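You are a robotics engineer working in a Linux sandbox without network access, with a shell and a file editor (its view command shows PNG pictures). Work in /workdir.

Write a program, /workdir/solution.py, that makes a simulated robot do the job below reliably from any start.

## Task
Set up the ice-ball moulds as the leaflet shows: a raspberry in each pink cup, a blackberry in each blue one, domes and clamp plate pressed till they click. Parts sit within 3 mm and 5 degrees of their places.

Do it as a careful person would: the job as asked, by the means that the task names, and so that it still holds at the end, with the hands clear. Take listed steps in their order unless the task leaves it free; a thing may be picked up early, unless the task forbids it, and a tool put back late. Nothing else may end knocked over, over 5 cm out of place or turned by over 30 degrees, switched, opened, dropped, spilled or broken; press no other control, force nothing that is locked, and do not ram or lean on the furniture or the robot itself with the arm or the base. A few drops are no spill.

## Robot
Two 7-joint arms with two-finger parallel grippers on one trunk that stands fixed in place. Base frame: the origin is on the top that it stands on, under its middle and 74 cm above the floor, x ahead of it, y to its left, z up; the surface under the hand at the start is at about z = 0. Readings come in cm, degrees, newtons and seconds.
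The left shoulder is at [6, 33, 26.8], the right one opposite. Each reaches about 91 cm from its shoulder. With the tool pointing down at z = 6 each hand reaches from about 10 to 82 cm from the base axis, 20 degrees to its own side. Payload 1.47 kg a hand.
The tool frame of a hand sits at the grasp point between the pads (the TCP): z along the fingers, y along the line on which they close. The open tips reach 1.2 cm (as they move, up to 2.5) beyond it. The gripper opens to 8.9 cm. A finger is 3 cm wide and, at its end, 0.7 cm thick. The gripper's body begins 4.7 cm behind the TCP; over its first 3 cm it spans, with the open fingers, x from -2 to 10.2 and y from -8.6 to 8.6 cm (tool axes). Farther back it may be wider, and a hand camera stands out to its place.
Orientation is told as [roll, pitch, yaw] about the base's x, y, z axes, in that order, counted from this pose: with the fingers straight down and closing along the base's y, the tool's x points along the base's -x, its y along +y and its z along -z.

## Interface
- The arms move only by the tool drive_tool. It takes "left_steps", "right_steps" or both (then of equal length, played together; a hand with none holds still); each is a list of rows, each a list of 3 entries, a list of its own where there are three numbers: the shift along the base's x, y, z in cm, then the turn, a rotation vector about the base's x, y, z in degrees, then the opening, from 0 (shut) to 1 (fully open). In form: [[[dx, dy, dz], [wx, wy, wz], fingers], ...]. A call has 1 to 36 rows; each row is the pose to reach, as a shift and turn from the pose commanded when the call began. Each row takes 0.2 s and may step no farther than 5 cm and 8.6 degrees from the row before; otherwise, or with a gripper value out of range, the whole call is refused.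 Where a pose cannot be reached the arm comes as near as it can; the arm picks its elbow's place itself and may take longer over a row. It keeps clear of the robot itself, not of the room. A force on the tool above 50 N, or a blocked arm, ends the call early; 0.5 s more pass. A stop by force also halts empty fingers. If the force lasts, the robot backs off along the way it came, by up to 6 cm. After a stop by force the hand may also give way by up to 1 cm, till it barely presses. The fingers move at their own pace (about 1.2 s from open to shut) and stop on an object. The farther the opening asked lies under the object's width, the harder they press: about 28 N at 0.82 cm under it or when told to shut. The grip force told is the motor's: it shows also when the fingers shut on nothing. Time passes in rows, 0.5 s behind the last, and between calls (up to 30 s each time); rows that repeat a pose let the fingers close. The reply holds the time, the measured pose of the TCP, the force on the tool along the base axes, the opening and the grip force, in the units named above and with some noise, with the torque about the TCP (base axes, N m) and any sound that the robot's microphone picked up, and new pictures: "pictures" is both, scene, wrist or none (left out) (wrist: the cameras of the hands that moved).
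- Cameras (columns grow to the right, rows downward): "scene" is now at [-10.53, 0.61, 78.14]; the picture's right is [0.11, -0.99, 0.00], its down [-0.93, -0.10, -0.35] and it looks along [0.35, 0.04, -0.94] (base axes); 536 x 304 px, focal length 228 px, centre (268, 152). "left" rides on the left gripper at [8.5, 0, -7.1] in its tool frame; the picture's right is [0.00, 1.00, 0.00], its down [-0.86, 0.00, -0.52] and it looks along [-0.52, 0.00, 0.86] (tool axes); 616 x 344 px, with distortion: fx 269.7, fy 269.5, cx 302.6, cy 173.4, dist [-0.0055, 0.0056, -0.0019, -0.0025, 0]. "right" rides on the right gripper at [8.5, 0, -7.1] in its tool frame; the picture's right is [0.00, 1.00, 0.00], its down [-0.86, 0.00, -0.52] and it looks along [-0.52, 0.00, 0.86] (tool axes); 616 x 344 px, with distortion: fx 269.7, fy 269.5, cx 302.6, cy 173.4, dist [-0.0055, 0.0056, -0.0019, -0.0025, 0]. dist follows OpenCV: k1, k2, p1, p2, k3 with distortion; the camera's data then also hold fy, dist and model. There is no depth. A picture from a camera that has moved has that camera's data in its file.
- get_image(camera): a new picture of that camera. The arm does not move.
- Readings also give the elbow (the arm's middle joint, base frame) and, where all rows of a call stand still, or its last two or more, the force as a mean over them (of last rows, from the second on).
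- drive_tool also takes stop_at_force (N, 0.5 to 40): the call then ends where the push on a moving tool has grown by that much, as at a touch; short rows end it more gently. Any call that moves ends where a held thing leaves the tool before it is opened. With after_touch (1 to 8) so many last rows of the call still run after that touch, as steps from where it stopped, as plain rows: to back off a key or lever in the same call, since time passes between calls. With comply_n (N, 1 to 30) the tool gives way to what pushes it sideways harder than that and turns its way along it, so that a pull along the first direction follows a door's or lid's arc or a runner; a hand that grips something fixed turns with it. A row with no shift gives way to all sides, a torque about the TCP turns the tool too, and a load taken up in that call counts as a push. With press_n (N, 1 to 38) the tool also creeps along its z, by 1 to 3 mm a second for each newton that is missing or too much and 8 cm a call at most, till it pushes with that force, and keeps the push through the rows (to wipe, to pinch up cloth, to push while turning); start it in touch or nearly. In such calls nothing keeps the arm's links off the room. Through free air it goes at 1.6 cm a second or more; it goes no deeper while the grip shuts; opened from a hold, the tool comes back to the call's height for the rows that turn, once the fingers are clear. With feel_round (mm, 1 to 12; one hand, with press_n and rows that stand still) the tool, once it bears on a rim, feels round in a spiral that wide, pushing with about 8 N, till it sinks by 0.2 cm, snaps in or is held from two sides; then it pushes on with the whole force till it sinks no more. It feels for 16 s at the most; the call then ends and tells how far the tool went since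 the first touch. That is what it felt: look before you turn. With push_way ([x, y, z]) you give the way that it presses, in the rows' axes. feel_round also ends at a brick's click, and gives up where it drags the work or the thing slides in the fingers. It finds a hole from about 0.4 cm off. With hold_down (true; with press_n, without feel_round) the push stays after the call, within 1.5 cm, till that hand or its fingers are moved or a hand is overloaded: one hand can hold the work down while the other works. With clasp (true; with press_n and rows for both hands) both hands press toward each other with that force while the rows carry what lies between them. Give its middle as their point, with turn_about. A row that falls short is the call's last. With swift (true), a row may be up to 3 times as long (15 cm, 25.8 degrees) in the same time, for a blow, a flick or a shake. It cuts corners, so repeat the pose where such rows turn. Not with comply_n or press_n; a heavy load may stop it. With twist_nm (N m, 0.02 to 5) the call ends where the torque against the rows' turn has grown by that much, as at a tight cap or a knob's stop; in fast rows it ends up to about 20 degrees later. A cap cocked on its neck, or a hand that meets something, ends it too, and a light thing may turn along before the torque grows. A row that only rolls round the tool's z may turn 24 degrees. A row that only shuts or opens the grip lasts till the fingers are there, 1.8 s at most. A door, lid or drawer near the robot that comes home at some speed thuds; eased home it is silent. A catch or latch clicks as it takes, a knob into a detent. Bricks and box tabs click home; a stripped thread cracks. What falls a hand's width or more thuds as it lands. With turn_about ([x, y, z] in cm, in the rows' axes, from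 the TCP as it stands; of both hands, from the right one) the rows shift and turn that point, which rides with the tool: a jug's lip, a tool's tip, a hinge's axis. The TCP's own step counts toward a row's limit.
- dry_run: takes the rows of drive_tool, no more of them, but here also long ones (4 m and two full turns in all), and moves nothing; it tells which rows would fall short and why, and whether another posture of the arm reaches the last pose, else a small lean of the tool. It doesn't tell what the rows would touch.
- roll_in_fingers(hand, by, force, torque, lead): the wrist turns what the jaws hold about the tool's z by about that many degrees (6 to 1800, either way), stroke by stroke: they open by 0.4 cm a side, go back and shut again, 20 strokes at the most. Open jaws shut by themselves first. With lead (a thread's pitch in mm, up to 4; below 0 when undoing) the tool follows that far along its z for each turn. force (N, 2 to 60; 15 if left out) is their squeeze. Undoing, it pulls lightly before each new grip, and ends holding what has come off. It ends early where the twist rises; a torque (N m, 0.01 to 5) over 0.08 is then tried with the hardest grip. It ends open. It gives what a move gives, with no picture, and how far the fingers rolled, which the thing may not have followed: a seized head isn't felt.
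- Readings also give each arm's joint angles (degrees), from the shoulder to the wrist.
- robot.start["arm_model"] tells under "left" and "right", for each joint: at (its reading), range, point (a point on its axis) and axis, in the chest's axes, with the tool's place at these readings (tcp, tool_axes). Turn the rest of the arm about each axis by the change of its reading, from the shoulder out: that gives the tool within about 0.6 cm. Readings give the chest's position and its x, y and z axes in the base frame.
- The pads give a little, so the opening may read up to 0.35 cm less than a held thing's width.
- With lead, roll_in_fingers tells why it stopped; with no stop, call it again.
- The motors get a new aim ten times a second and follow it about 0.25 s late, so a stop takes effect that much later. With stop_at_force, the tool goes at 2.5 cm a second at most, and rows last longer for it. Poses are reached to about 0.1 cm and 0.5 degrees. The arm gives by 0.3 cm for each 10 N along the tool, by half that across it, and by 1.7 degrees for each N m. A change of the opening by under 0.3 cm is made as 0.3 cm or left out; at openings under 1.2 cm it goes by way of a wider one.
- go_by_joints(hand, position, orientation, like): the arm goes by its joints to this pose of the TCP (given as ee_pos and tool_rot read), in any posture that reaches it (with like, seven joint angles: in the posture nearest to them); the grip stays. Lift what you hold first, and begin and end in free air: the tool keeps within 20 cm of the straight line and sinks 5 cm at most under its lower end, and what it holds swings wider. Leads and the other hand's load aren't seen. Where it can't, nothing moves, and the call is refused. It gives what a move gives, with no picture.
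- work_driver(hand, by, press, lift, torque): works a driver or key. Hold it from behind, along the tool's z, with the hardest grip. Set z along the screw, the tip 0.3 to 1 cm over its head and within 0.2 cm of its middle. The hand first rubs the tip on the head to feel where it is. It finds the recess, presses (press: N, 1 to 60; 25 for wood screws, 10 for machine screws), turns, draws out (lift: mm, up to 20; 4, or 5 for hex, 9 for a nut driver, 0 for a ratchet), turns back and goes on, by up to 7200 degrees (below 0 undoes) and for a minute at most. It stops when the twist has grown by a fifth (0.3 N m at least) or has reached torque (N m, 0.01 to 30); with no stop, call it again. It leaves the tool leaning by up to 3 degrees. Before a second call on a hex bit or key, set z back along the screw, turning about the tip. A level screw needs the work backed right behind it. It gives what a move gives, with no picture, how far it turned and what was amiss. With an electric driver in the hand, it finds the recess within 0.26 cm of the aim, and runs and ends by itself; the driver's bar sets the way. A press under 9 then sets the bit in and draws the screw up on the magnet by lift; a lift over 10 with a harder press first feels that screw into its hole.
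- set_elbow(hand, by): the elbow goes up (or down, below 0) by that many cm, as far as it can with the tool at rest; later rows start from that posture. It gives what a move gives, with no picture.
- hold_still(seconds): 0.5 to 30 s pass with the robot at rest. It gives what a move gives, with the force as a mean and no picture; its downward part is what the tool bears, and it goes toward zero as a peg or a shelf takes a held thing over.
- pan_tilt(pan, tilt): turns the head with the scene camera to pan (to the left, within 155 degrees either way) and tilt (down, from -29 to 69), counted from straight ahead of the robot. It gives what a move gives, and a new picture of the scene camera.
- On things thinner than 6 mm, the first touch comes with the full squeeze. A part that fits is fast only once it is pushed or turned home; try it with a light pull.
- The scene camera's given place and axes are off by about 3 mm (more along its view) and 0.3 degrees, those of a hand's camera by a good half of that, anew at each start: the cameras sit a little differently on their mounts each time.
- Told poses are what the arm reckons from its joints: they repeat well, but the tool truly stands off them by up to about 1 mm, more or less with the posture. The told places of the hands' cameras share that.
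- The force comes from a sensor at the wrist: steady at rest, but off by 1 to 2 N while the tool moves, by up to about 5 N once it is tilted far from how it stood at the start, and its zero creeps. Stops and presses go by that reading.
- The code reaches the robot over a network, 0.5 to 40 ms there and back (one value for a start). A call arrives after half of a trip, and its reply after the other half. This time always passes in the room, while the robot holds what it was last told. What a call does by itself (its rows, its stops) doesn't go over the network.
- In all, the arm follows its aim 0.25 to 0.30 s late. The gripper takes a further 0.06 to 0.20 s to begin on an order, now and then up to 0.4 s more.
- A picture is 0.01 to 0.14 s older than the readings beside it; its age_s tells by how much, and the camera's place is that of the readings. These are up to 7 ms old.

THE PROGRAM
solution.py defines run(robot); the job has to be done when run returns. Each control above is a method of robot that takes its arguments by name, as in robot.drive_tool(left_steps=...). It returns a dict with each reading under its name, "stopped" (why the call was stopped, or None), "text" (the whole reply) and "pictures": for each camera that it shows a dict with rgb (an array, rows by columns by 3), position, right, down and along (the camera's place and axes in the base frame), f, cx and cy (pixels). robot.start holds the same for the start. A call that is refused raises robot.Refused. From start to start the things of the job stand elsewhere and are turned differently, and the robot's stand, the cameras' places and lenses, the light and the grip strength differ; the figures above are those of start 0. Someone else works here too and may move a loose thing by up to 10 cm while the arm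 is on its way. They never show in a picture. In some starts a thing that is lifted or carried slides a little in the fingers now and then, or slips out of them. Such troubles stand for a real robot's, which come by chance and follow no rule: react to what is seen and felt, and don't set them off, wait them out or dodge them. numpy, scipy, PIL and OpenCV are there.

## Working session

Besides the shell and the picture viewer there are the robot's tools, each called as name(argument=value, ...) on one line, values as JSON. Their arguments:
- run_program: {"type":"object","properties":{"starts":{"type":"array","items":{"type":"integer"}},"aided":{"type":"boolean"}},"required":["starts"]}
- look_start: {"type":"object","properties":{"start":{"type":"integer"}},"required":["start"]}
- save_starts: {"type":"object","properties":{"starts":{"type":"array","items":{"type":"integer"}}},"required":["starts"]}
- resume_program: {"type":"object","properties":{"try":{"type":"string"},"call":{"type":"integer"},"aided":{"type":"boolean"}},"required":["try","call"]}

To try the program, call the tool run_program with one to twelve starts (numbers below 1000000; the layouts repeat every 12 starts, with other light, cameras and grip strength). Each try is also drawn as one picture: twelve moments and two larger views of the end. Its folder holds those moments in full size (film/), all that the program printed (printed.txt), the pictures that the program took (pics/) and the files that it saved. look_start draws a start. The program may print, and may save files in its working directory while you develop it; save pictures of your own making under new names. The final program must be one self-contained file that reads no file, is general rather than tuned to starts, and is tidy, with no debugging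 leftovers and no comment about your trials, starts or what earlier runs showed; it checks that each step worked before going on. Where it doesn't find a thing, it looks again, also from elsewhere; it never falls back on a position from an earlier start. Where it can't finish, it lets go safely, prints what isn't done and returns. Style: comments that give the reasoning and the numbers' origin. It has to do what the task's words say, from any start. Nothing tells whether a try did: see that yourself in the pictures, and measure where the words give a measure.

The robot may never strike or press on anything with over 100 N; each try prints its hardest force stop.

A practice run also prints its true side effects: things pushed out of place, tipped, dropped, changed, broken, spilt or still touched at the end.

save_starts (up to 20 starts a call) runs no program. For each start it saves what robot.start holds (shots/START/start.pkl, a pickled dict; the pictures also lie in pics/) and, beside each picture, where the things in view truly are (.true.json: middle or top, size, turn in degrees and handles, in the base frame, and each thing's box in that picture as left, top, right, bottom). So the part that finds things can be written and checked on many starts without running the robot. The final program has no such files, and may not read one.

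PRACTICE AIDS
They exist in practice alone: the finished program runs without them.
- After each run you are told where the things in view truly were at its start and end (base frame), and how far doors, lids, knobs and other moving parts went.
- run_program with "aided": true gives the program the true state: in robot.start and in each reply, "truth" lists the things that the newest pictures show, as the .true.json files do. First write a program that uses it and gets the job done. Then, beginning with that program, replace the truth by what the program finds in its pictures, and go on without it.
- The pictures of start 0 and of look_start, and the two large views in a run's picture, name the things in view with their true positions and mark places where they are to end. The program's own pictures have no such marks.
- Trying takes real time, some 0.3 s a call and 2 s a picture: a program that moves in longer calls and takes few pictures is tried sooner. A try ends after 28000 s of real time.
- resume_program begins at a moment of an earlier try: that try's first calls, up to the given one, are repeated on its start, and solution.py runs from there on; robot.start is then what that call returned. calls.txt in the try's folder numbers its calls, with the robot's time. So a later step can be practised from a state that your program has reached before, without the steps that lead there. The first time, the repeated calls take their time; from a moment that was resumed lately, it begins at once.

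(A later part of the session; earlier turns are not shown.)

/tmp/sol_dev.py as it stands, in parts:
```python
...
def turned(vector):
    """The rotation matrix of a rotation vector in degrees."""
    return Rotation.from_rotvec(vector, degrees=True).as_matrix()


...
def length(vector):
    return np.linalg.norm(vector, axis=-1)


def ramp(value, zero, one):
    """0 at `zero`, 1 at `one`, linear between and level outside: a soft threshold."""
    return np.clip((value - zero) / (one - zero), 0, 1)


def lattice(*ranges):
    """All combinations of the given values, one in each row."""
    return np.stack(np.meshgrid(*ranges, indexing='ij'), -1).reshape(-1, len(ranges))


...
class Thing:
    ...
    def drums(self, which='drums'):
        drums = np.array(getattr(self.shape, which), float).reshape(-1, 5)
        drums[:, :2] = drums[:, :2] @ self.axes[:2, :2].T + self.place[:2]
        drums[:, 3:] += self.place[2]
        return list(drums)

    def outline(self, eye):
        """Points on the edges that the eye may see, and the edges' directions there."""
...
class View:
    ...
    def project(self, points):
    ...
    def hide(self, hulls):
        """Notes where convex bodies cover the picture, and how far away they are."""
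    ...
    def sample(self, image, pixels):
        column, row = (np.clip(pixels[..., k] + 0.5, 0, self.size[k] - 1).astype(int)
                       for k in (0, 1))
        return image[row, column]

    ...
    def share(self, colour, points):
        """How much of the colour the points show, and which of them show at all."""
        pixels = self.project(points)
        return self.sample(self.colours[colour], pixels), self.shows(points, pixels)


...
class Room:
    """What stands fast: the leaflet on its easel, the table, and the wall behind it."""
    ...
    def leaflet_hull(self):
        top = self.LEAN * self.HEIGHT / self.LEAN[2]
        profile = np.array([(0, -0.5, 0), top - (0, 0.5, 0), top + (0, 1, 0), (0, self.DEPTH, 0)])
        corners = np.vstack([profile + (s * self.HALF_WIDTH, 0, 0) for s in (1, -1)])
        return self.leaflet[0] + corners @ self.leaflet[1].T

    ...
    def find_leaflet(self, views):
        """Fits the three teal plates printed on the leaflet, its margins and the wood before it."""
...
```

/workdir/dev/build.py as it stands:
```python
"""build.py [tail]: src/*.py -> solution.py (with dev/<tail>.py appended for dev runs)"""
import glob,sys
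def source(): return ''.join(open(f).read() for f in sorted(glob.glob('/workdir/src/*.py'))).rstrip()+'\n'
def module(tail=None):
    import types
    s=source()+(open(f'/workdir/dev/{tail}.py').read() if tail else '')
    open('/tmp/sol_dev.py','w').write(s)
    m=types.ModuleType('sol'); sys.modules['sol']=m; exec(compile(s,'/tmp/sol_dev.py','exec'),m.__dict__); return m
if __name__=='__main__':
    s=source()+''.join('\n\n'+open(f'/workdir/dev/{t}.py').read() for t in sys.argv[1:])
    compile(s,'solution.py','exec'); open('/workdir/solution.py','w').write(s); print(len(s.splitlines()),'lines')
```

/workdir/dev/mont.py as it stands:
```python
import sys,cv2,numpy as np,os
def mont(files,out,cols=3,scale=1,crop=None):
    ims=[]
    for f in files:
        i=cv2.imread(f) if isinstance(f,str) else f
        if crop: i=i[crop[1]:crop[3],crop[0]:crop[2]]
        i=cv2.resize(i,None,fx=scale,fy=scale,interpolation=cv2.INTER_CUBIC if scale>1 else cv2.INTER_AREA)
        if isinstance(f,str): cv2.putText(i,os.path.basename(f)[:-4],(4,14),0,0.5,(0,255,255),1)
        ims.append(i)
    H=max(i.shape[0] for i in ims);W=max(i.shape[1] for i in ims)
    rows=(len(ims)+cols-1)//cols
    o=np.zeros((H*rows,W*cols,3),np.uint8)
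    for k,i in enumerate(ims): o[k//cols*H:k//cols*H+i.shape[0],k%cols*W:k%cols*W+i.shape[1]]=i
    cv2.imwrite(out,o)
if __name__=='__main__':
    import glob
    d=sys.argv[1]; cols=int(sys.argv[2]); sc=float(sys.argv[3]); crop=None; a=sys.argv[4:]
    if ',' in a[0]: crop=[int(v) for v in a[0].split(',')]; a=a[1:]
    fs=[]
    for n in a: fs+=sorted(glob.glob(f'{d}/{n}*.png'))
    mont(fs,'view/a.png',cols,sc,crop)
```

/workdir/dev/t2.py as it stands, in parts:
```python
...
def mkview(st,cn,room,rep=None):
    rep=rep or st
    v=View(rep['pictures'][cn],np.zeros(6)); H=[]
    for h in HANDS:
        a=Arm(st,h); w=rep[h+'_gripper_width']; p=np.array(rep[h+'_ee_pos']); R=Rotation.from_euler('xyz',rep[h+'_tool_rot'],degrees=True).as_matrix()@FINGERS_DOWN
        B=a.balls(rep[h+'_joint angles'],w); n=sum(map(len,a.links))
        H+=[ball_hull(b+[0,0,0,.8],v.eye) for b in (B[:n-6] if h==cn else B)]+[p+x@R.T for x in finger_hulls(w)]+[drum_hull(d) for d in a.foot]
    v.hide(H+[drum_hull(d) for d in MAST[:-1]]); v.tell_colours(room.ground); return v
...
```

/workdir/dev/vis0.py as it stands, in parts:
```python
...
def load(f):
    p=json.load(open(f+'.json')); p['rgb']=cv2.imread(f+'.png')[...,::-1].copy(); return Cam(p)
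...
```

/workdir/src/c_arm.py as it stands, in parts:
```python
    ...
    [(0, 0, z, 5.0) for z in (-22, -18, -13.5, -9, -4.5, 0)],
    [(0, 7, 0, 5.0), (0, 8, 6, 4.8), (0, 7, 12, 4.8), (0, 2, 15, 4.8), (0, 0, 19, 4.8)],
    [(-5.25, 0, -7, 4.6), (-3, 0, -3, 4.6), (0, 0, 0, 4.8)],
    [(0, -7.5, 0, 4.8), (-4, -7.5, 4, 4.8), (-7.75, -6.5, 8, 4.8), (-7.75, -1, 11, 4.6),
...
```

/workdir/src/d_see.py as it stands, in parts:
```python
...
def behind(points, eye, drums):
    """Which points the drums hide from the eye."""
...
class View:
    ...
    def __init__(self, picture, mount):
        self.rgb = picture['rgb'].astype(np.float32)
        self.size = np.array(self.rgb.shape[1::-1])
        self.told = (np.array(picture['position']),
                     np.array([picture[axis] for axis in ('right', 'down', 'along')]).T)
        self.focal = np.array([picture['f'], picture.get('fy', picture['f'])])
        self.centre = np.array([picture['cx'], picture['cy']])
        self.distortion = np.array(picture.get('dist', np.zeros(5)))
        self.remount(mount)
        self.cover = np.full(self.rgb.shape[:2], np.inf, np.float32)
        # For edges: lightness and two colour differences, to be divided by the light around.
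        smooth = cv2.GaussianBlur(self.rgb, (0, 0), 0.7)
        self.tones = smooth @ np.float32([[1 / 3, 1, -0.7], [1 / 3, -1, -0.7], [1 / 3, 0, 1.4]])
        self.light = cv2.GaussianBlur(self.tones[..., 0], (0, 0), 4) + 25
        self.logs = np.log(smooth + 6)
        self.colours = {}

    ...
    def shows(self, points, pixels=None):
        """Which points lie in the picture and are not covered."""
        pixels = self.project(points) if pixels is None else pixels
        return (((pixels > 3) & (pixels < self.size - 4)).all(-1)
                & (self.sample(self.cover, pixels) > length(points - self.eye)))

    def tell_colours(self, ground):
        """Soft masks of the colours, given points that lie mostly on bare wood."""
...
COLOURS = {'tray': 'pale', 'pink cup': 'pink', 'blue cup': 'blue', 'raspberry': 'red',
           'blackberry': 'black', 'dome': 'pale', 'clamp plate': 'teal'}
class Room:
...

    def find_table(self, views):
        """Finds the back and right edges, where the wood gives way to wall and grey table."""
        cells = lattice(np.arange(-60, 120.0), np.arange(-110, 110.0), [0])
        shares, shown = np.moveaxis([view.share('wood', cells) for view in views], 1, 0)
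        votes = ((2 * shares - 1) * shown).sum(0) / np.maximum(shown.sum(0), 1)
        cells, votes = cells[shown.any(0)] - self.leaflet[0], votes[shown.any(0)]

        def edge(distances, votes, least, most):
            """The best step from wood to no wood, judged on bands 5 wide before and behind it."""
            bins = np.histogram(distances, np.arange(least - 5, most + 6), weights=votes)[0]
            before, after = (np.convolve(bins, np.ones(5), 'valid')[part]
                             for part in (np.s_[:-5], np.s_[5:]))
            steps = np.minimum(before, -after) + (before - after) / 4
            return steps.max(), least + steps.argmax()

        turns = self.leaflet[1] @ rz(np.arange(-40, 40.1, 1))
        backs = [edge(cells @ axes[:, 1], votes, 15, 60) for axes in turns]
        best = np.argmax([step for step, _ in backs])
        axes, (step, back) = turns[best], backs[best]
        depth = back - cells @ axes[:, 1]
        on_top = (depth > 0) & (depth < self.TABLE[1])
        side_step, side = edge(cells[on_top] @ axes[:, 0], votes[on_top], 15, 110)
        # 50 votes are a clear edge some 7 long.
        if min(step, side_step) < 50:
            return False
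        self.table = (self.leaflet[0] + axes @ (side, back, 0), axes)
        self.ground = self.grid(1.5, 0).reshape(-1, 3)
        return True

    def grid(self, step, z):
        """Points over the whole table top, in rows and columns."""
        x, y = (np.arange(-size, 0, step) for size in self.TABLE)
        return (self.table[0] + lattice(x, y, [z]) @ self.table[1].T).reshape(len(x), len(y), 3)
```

View /workdir/view/a.png

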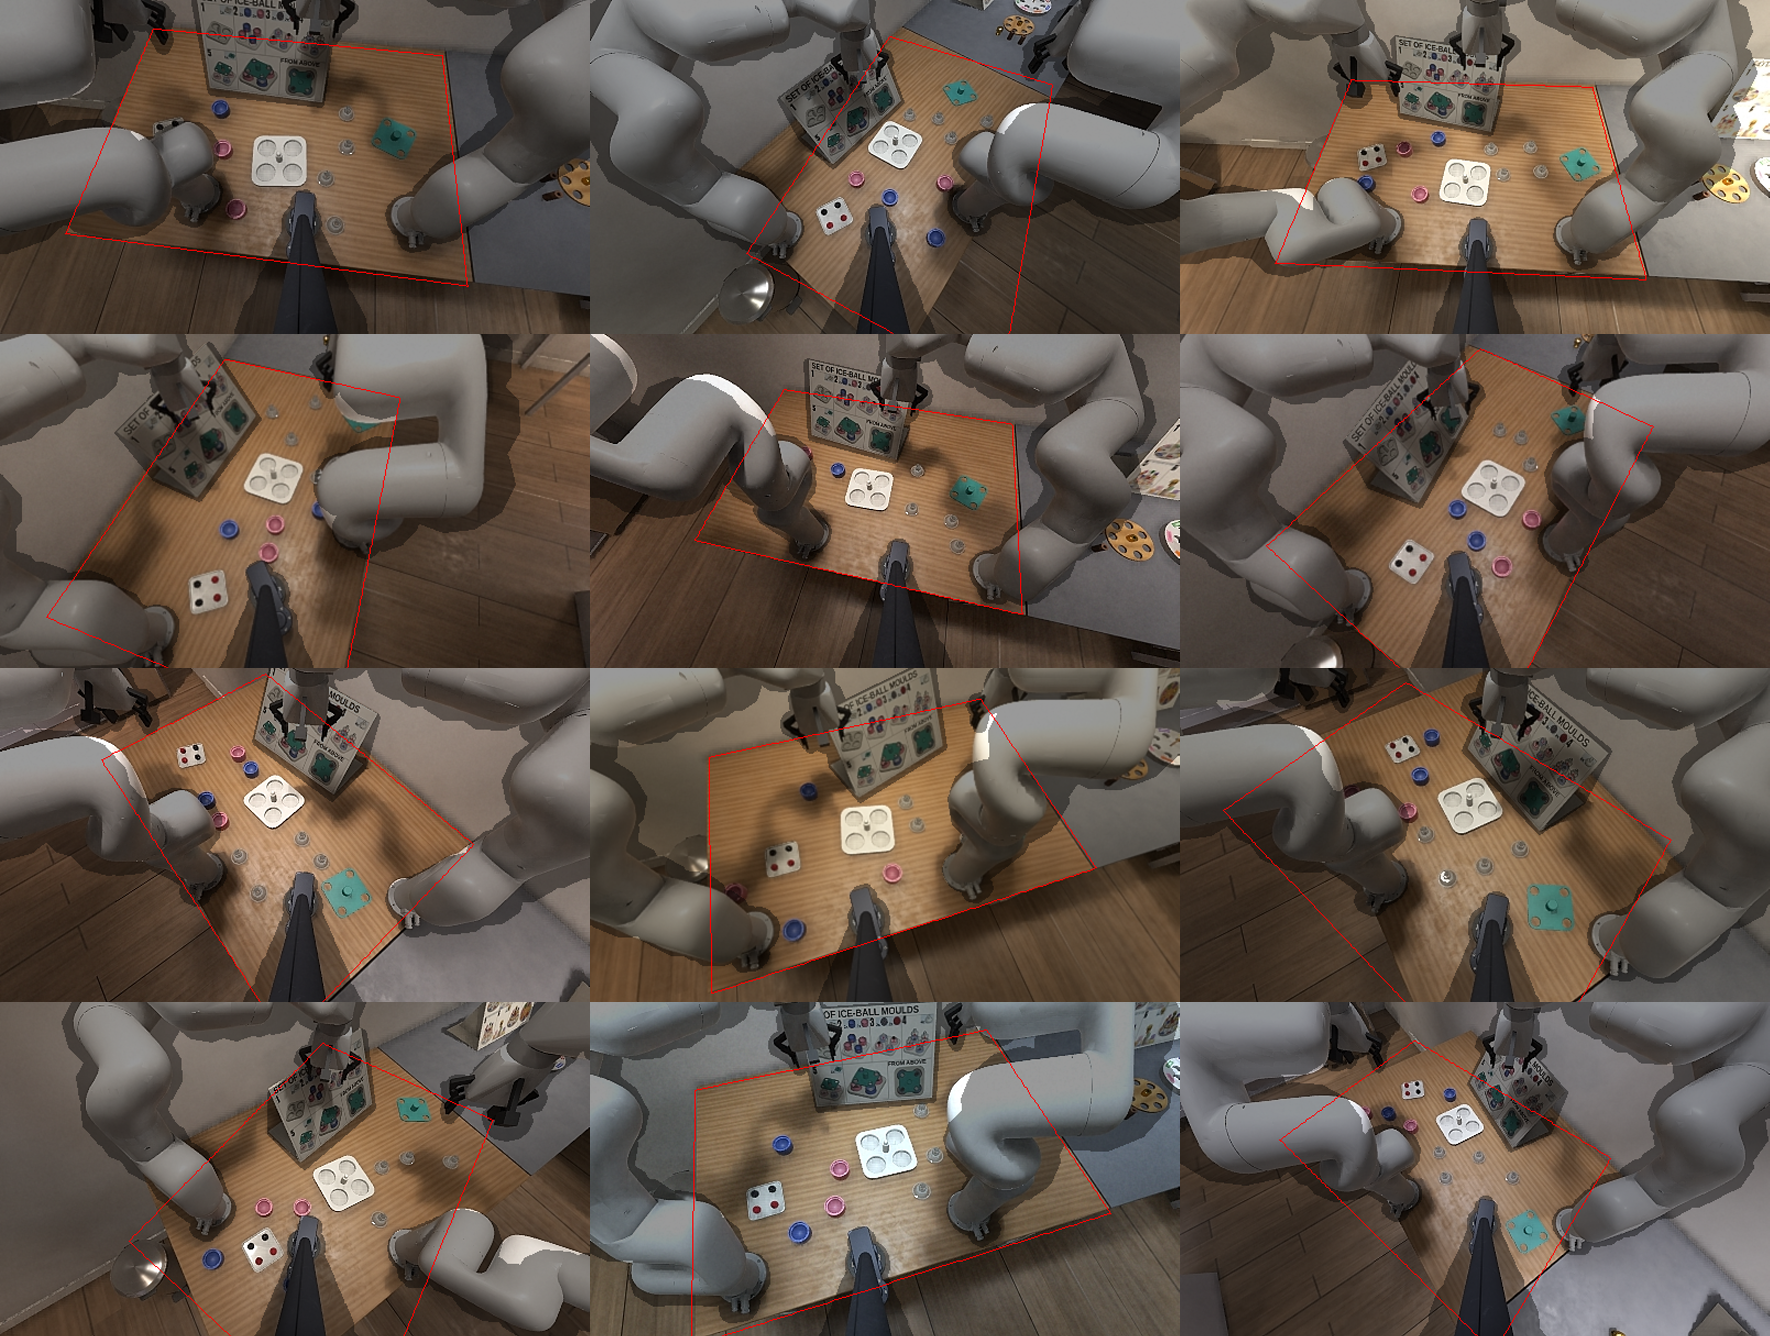

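```bash
cd /workdir && cat > dev/t3.py <<'E'
exec(open('dev/t2.py').read().split("if __name__")[0])
ims=[]
for s in (1,8,9,11,16,5):
    st=pickle.load(open(f'shots/{s}/start.pkl','rb')); room=Room()
    V=[mkview(st,c,room) for c in ('scene','left','right')]; room.find_leaflet(V)
    for v in V: v.hide([room.leaflet_hull()])
    cells = lattice(np.arange(120,-60,-1.), np.arange(110,-110,-1.), [0]); row=[]
    for v in V:
        a,b=v.share('wood',cells); ims.append(np.uint8(np.where(b[:,None],np.c_[255*(1-a),0*a,255*a],0)*.5+.5*v.sample(v.rgb,v.project(cells))[:,::-1]*b[:,None]).reshape(180,220,3))
mont(ims,'view/a.png',6,1.4)
E
python3 dev/t3.py
```

```text
(no output)
```

View /workdir/view/a.png

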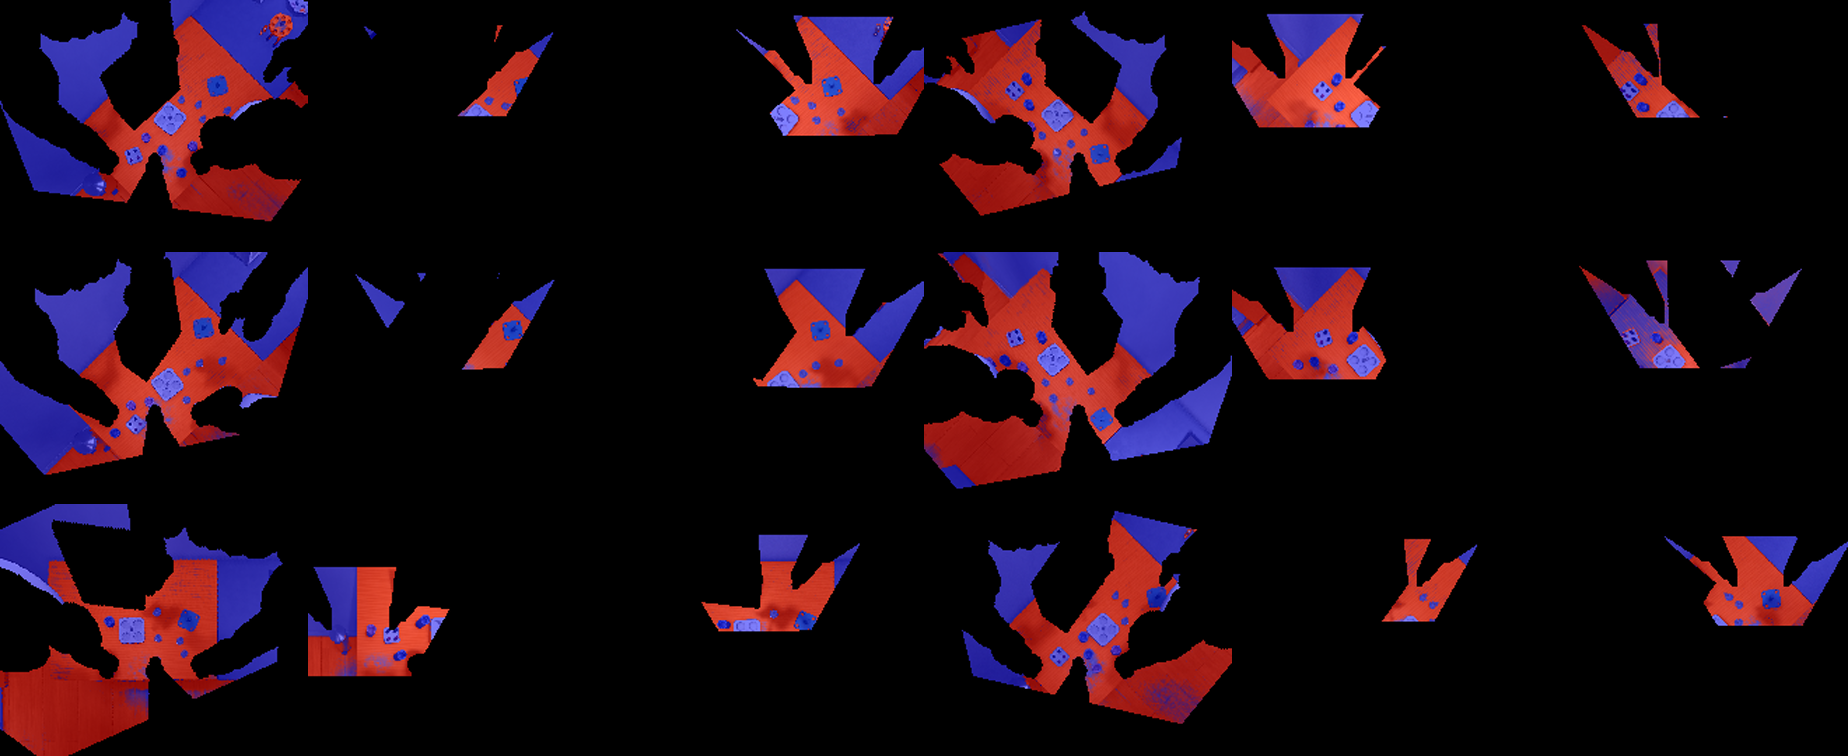

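```bash
cd /workdir && python3 - <<'E'
s=open('src/d_see.py').read()
a=s.index("    def find_table(self, views):"); b=s.index("    def grid(self, step, z):")
s=s[:a]+'''    def find_table(self, views):
        """Finds the back and right edges, where the wood gives way to wall and grey table."""
        cells = lattice(np.arange(-60, 120.0), np.arange(-110, 110.0), [0]).reshape(180, 220, 3)
        points, outward = [], []
        for view in views:
            wood, shown = view.share('wood', cells)
            slope = np.dstack(np.gradient(cv2.GaussianBlur(wood, (5, 5), 1.2)))
            border = (cv2.erode(np.uint8(shown), np.ones((5, 5))) > 0) & (length(slope) > 0.15)
            points.append(cells[border] - self.leaflet[0])
            outward.append(-slope[border])
        points, outward = np.vstack(points), np.vstack(outward)

        def edge(normal, least, most):
            """The length and distance of the longest straight border that faces that way."""
            facing = outward @ normal[:2]
            weights = facing * ramp(facing / length(outward), 0.96, 0.995)
            bins = np.histogram(points @ normal, np.arange(least - 1.25, most, 0.5), weights=weights)[0]
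            lengths = np.convolve(bins, np.ones(5), 'valid')
            return lengths.max(), least + lengths.argmax() / 2

        turns = self.leaflet[1] @ rz(np.arange(-40, 40.1, 1))
        edges = np.array([[edge(axes[:, 0], 15, 110), edge(axes[:, 1], 18, 50)] for axes in turns])
        best = edges[..., 0].sum(-1).argmax()
        if edges[best, :, 0].min() < 4 or edges[best, :, 0].sum() < 20:
            return False
        self.table = (self.leaflet[0] + turns[best, :, :2] @ edges[best, :, 1], turns[best])
        self.ground = self.grid(1.5, 0).reshape(-1, 3)
        return True

'''+s[b:]
open('src/d_see.py','w').write(s)
s=open('src/c_arm.py').read()
s=s.replace("[(-5.25, 0, -7, 4.6), (-3, 0, -3, 4.6), (0, 0, 0, 4.8)],","[(-5.25, 0, -7, 4.6), (-3, 0, -3, 4.8), (0, 0.5, 0, 5.2)],")
open('src/c_arm.py','w').write(s)
s=open('dev/t2.py').read()
s=s.replace("v.hide([room.leaflet_hull()])","v.hide([room.leaflet_hull()]); v.tell_colours(room.ground)")
open('dev/t2.py','w').write(s)
E
python3 dev/t2.py | cut -d'(' -f2- | awk '{printf "%s%s%s%s%s | ", $1,$2,$3,$4,($5~/\[/?"":$5)} NR%12==0{print ""}'; python3 - <<'E'
import cv2
i=cv2.imread('/workdir/view/a.png'); cv2.imwrite('/workdir/view/a.png',i[:668])
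E
```

```text
array([75.,-51.]),-91) | array([109.,-25.]),-44)[0.10.56 | array([80.,-55.]),-90) | array([110.,-25.]),-45)[0.090.63 | array([80.,-45.]),-90) | array([109.,-25.]),-45)[0.090.55 | array([26.,-59.]),-135) | array([79.,-75.]),-90) | 8[0.10.]1.5 | array([102.,-19.]),-46)[0.090.61 | array([80.,-74.]),-90) | array([25.,-60.]),-135) | 
array([75.,-50.]),-90) | array([110.,-25.]),-45)[0.090.56 | array([81.,-55.]),-90) | array([109.,-24.]),-45)[0.090.65 | array([80.,-45.]),-90) | array([110.,-25.]),-45)[0.10.58 | array([25.,-60.]),-135) | array([81.,-74.]),-89) | array([25.,-60.]),-135) | array([102.,-19.]),-45)[0.10.62 | array([79.,-75.]),-91) | array([25.,-60.]),-135) | 
array([75.,-49.]),-90) | array([109.,-25.]),-46)[0.10.57 | array([80.,-55.]),-90) | array([109.,-26.]),-46)[0.090.61 | array([80.,-45.]),-90) | array([109.,-24.]),-45)[0.090.59 | array([26.,-61.]),-134) | array([80.,-76.]),-91) | 
```

View /workdir/view/a.png

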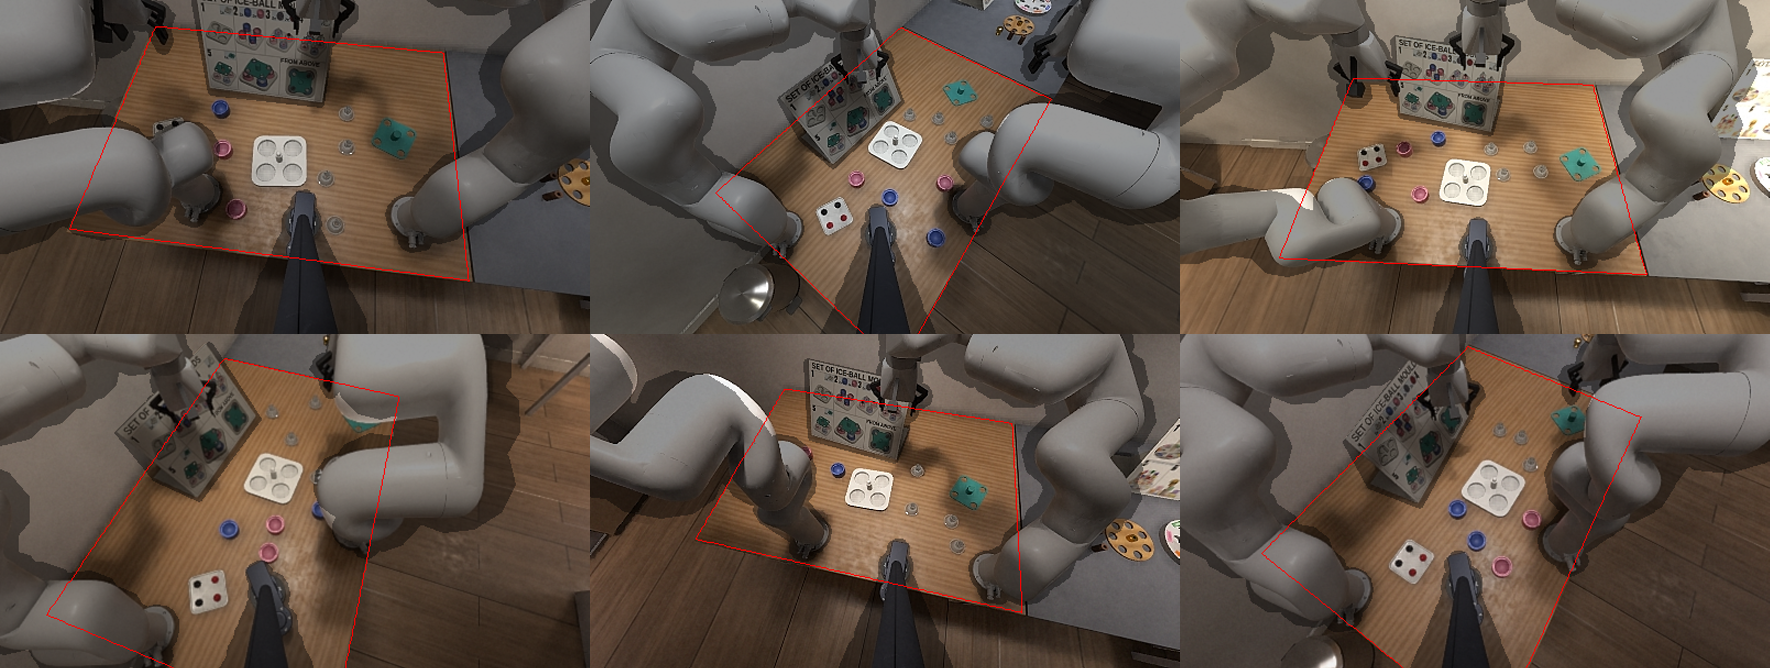

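```bash
cd /workdir && python3 - <<'E'
s=open('src/d_see.py').read()
a=s.index("        if edges[best, :, 0].min() < 4"); b=s.index("        self.ground = self.grid(1.5, 0)")
s=s[:a]+'''        (side_length, side), (back_length, back) = edges[best]
        if back_length < 8:
            return False
        if side_length < 5:   # until that edge shows, the leaflet is taken to stand in the middle
            side = self.TABLE[0] / 2
        self.table = (self.leaflet[0] + turns[best] @ (side, back, 0), turns[best])
'''+s[b:]
s+='''def spot_scores(view, kind, grid, step):
    """How much each point of a level grid looks like the middle of such a part.

    The score is the share of its colour in a disc less that in a ring round it.  It is NaN where
    too little of either shows.
    """
    _, inner, near, far = SHAPES[kind].spot
    colour, shown = view.share(COLOURS[kind], grid)
    shown = np.float32(shown)
    span = np.arange(-int(far / step), int(far / step) + 1) * step
    radius = np.hypot(span[:, None], span)
    means = []
    for kernel, least in ((radius <= inner, 0.7), ((radius >= near) & (radius <= far), 0.35)):
        kernel = np.float32(kernel / kernel.sum())
        total, seen = (cv2.filter2D(image, -1, kernel, borderType=cv2.BORDER_CONSTANT)
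                       for image in (colour * shown, shown))
        means.append(np.where(seen > least, total / np.maximum(seen, 0.1), np.nan))
    return means[0] - means[1]


def fit(view, things, blockers, freedoms):
    """Moves a rigid group of things until its edges lie on those in the picture.

    Each freedom is a shift and a turn (six numbers) about the first thing's place, as large as
    the search is to be wide.  Returns the first thing and the share of the edges that was found.
    """
    pivot, freedoms = things[0].place, np.array(freedoms, float)
    outlines = [thing.outline(view.eye) for thing in things]
    points, along = (np.vstack(part) for part in zip(*outlines))
    solids = [drum for thing in things for drum in thing.drums('solids')]
    own = ~behind(points, view.eye, solids)
    points, along = points[own], along[own]

    def moved(amounts):
        change = amounts @ freedoms
        return (points - pivot) @ turned(change[3:]).T + pivot + change[:3]

    def open_to_view(where):
        return view.shows(where) & ~behind(where, view.eye, blockers)

    # A coarse search first, in steps of two pixels or so, on a blurred picture.
    amounts, shown = np.zeros(len(freedoms)), open_to_view(points)
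    if shown.sum() < 25:
        return things[0], 0.0
    some = np.flatnonzero(shown)[::1 + shown.sum() // 150]
    pixels, normals = edge_normals(view, points[some], along[some])
    slides = np.array([view.project(moved(0.1 * unit)[some]) - pixels
                       for unit in np.eye(len(freedoms))]) * 10
    counts = np.clip(length(slides).mean(-1) / 2, 2, 25 if len(freedoms) < 3 else 12).astype(int)
    trials = lattice(*[np.linspace(-1, 1, 2 * count + 1) for count in counts])
    changes = trials @ freedoms
    at = view.project(points[some] + changes[:, None, :3]
                      + np.cross(np.radians(changes[:, None, 3:]), points[some] - pivot))
    xx, xy, yy = np.moveaxis(view.sample(view.slopes, at), -1, 0)
    across = np.sqrt(np.maximum(0, xx * normals[:, 0] ** 2 + yy * normals[:, 1] ** 2
                                + 2 * xy * normals[:, 0] * normals[:, 1]))
    amounts = trials[(across / (across + 0.03)).mean(-1).argmax()]

    for window in (3.0, 2.0, 1.5):
        shown = open_to_view(moved(amounts))
        targets, normals, weights = edges_near(view, moved(amounts)[shown], along[shown], window)

        def misses(amounts):
            return ((view.project(moved(amounts)[shown]) - targets) * normals).sum(-1)

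        # The last terms keep a freedom that the picture does not fix where it was.
        amounts = least_squares(lambda a: np.r_[weights * misses(a), 0.3 * a], amounts,
                                loss='cauchy', f_scale=0.5).x
    change = amounts @ freedoms
    found = (weights * (np.abs(misses(amounts)) < 1)).sum() / max(len(weights), 25)
    return things[0].moved(pivot + change[:3], turned(change[3:]) @ things[0].axes), found


def edge_normals(view, points, along):
    pixels = view.project(points)
    way = view.project(points + 0.02 * along) - pixels
    return pixels, way[:, ::-1] * (1, -1) / (length(way)[:, None] + 1e-9)


def edges_near(view, points, along, window):
    """For each model point: the pixel of the edge next to it, its normal, and a weight."""
    pixels, normals = edge_normals(view, points, along)
    offsets = np.arange(-window - 0.75, window + 0.76, 0.25)
    columns, rows = np.moveaxis(pixels[:, None] + offsets[:, None] * normals[:, None], -1, 0)
    tones = np.stack([map_coordinates(view.tones[..., k], [rows, columns], order=1, mode='nearest')
                      for k in range(3)], -1)
    slope = length(tones[:, 6:] - tones[:, :-6]) / 1.5 / view.sample(view.light, pixels)[:, None]
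    before, middle, after = slope[:, :-2], slope[:, 1:-1], slope[:, 2:]
    offsets = offsets[4:-4]
    peaks = np.where((middle >= before) & (middle > after), middle, 0)
    best = (np.arange(len(points)), (peaks / (1 + (offsets / window) ** 2)).argmax(-1))
    bend = np.minimum(before[best] - 2 * middle[best] + after[best], -1e-9)
    shift = offsets[best[1]] + 0.25 * np.clip((before[best] - after[best]) / bend / 2, -1, 1)
    # The wood's grain and the picture's noise change by about 2 % of the light in a pixel.
    return pixels + shift[:, None] * normals, normals, ramp(peaks[best], 0.012, 0.035)


def level_freedoms(span, turn=0):
    """Shifts along the table, and a turn about the vertical if one is given."""
    return [(span, 0, 0, 0, 0, 0), (0, span, 0, 0, 0, 0)] + [(0, 0, 0, 0, 0, turn)] * bool(turn)


'''
s=s.replace('''        self.logs = np.log(smooth + 6)
''','''        dy, dx = np.gradient(cv2.GaussianBlur(self.tones, (0, 0), 1.2), axis=(0, 1))
        self.slopes = np.dstack([(a * b).sum(-1) / self.light ** 2
                                 for a, b in ((dx, dx), (dx, dy), (dy, dy))])
        self.logs = np.log(smooth + 6)
''')
open('src/d_see.py','w').write(s)
s=open('src/c_arm.py').read()
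s=s.replace("(0, 7, 12, 4.8), (0, 2, 15, 4.8), (0, 0, 19, 4.8)],","(0, 7, 12, 4.8), (0, 4, 15.5, 4.9), (0, 0, 15, 4.8),\n     (0, 0, 19, 4.8)],")
open('src/c_arm.py','w').write(s)
E
cat > dev/t4.py <<'E'
exec(open('dev/t2.py').read().split("if __name__")[0])
NAMES={'blue mould cup':'blue cup','pink mould cup':'pink cup','frosted dome':'dome','large blackberry':'blackberry','large raspberry':'raspberry','teal clamp plate':'clamp plate','white mould tray':'tray'}
from collections import defaultdict
T=defaultdict(list); Fp=defaultdict(list)
for s in range(32):
    st=pickle.load(open(f'shots/{s}/start.pkl','rb')); room=Room()
    V=[mkview(st,c,room) for c in ('scene','left','right')]; room.find_leaflet(V)
    for v in V: v.hide([room.leaflet_hull()]); v.tell_colours(room.ground)
    if not room.find_table(V): print('no table',s); continue
    tr=[t for c in ('scene','left','right') for t in json.load(open(f'shots/{s}/pics/000_{c}.true.json'))['things']]
    for cn,v in zip('sHH',V):
        v.tell_colours(room.ground); t0=time.time()
        for kind in SHAPES:
            step=.25; g=room.grid(step,SHAPES[kind].spot[0]+.4*('berry' in kind)); sc=np.nan_to_num(spot_scores(v,kind,g,step),nan=-1)
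            pk=(sc==maximum_filter(sc,int(2*SHAPES[kind].spot[1]/step)|1))&(sc>.15)
            P=np.array([t['centre'][:2] for t in tr if NAMES.get(t['name'])==kind]).reshape(-1,2)
            for p,x in zip(g[pk],sc[pk]):
                d=length(P-p[:2]).min() if len(P) else 99
                if d<2.5: T[kind,cn].append((x,d))
                else:
                    near=min(tr,key=lambda t:length(t['centre'][:2]-p[:2])); Fp[kind,cn].append((round(float(x),2),s,p[:2].round().tolist(),near['name'][-5:] if length(near['centre'][:2]-p[:2])<9 else ''))
print(time.time()-t0)
for k in sorted(T):
    a=np.array(T[k]); print(k,len(a),'score',np.percentile(a[:,0],[0,5,50]).round(2),'err',np.percentile(a[:,1],[50,95,100]).round(2),'FP',len(Fp[k]),sorted([f for f in Fp[k] if not f[3] or 'dome' not in k[0]])[::-1][:4])
E
python3 dev/t4.py
```

```text
0.28339719772338867
('blackberry', 'H') 81 score [0.29 0.78 0.98] err [0.38 1.44 2.06] FP 740 [(0.79, 1, [35.0, -10.0], ' tray'), (0.78, 17, [30.0, -17.0], ' tray'), (0.78, 6, [36.0, 14.0], ' tray'), (0.77, 30, [35.0, 14.0], ' tray')]
('blackberry', 's') 49 score [0.55 0.92 0.99] err [0.56 1.21 1.5 ] FP 321 [(1.0, 31, [30.0, 19.0], ' dish'), (1.0, 1, [12.0, 13.0], 'berry'), (1.0, 1, [12.0, 13.0], 'berry'), (0.99, 15, [12.0, 19.0], 'berry')]
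('blue cup', 'H') 127 score [0.42 0.87 1.  ] err [0.67 1.71 2.4 ] FP 2 [(0.84, 12, [38.0, 30.0], 'd cup'), (0.23, 4, [37.0, 32.0], 'd cup')]
('blue cup', 's') 56 score [0.36 0.91 1.  ] err [1.04 1.9  2.42] FP 1 [(0.67, 6, [35.0, 39.0], 'd cup')]
('clamp plate', 'H') 18 score [0.92 0.92 0.93] err [0.33 0.74 0.79] FP 5 [(0.69, 1, [59.0, -41.0], 'plate'), (0.56, 4, [40.0, -23.0], 'plate'), (0.18, 2, [40.0, -35.0], 'plate'), (0.16, 12, [40.0, -26.0], 'plate')]
('clamp plate', 's') 25 score [0.35 0.91 0.93] err [0.7  1.2  1.27] FP 1 [(0.59, 27, [49.0, -61.0], 'plate')]
('dome', 'H') 90 score [0.33 0.39 0.92] err [0.41 2.06 2.5 ] FP 692 [(0.81, 17, [104.0, -29.0], ''), (0.79, 29, [80.0, -52.0], ''), (0.74, 5, [79.0, -53.0], ''), (0.72, 31, [80.0, 7.0], '')]
('dome', 's') 117 score [0.33 0.48 0.91] err [0.56 1.23 2.3 ] FP 940 [(0.7, 8, [37.0, 64.0], ''), (0.68, 19, [79.0, -59.0], ''), (0.68, 8, [88.0, 48.0], ''), (0.65, 16, [58.0, 74.0], '')]
('pink cup', 'H') 34 score [0.45 0.47 1.  ] err [0.77 1.65 1.93] FP 51 [(0.48, 31, [49.0, 9.0], 'd cup'), (0.46, 16, [11.0, 46.0], 'd cup'), (0.46, 7, [49.0, 9.0], 'd cup'), (0.45, 16, [36.0, 29.0], 'd cup')]
('pink cup', 's') 53 score [0.54 0.73 0.99] err [1.02 1.95 2.06] FP 71 [(0.48, 16, [35.0, 31.0], 'd cup'), (0.47, 27, [17.0, -27.0], 'd cup'), (0.47, 7, [50.0, 10.0], 'd cup'), (0.45, 22, [43.0, 17.0], 'd cup')]
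('raspberry', 'H') 42 score [0.15 0.19 1.  ] err [0.34 1.07 1.71] FP 17 [(0.58, 4, [26.0, 66.0], 'd cup'), (0.44, 12, [20.0, 31.0], 'd cup'), (0.43, 30, [52.0, 32.0], 'd cup'), (0.43, 6, [52.0, 33.0], 'd cup')]
('raspberry', 's') 42 score [0.36 0.49 0.71] err [0.58 1.24 1.42] FP 33 [(0.87, 31, [25.0, 19.0], ' dish'), (0.43, 30, [53.0, 32.0], 'd cup'), (0.43, 6, [23.0, 31.0], 'd cup'), (0.41, 18, [52.0, 32.0], 'd cup')]
('tray', 'H') 22 score [0.79 0.8  0.89] err [1.18 1.93 2.03] FP 135 [(0.91, 4, [31.0, 18.0], ' tray'), (0.87, 29, [32.0, -15.0], ' tray'), (0.86, 19, [32.0, -7.0], ' tray'), (0.83, 28, [32.0, 15.0], ' tray')]
('tray', 's') 32 score [0.72 0.74 0.88] err [0.95 2.01 2.24] FP 157 [(0.75, 21, [-4.0, 10.0], 'berry'), (0.68, 18, [51.0, 51.0], ' dish'), (0.63, 9, [-3.0, 11.0], 'berry'), (0.62, 25, [8.0, 14.0], '')]
```

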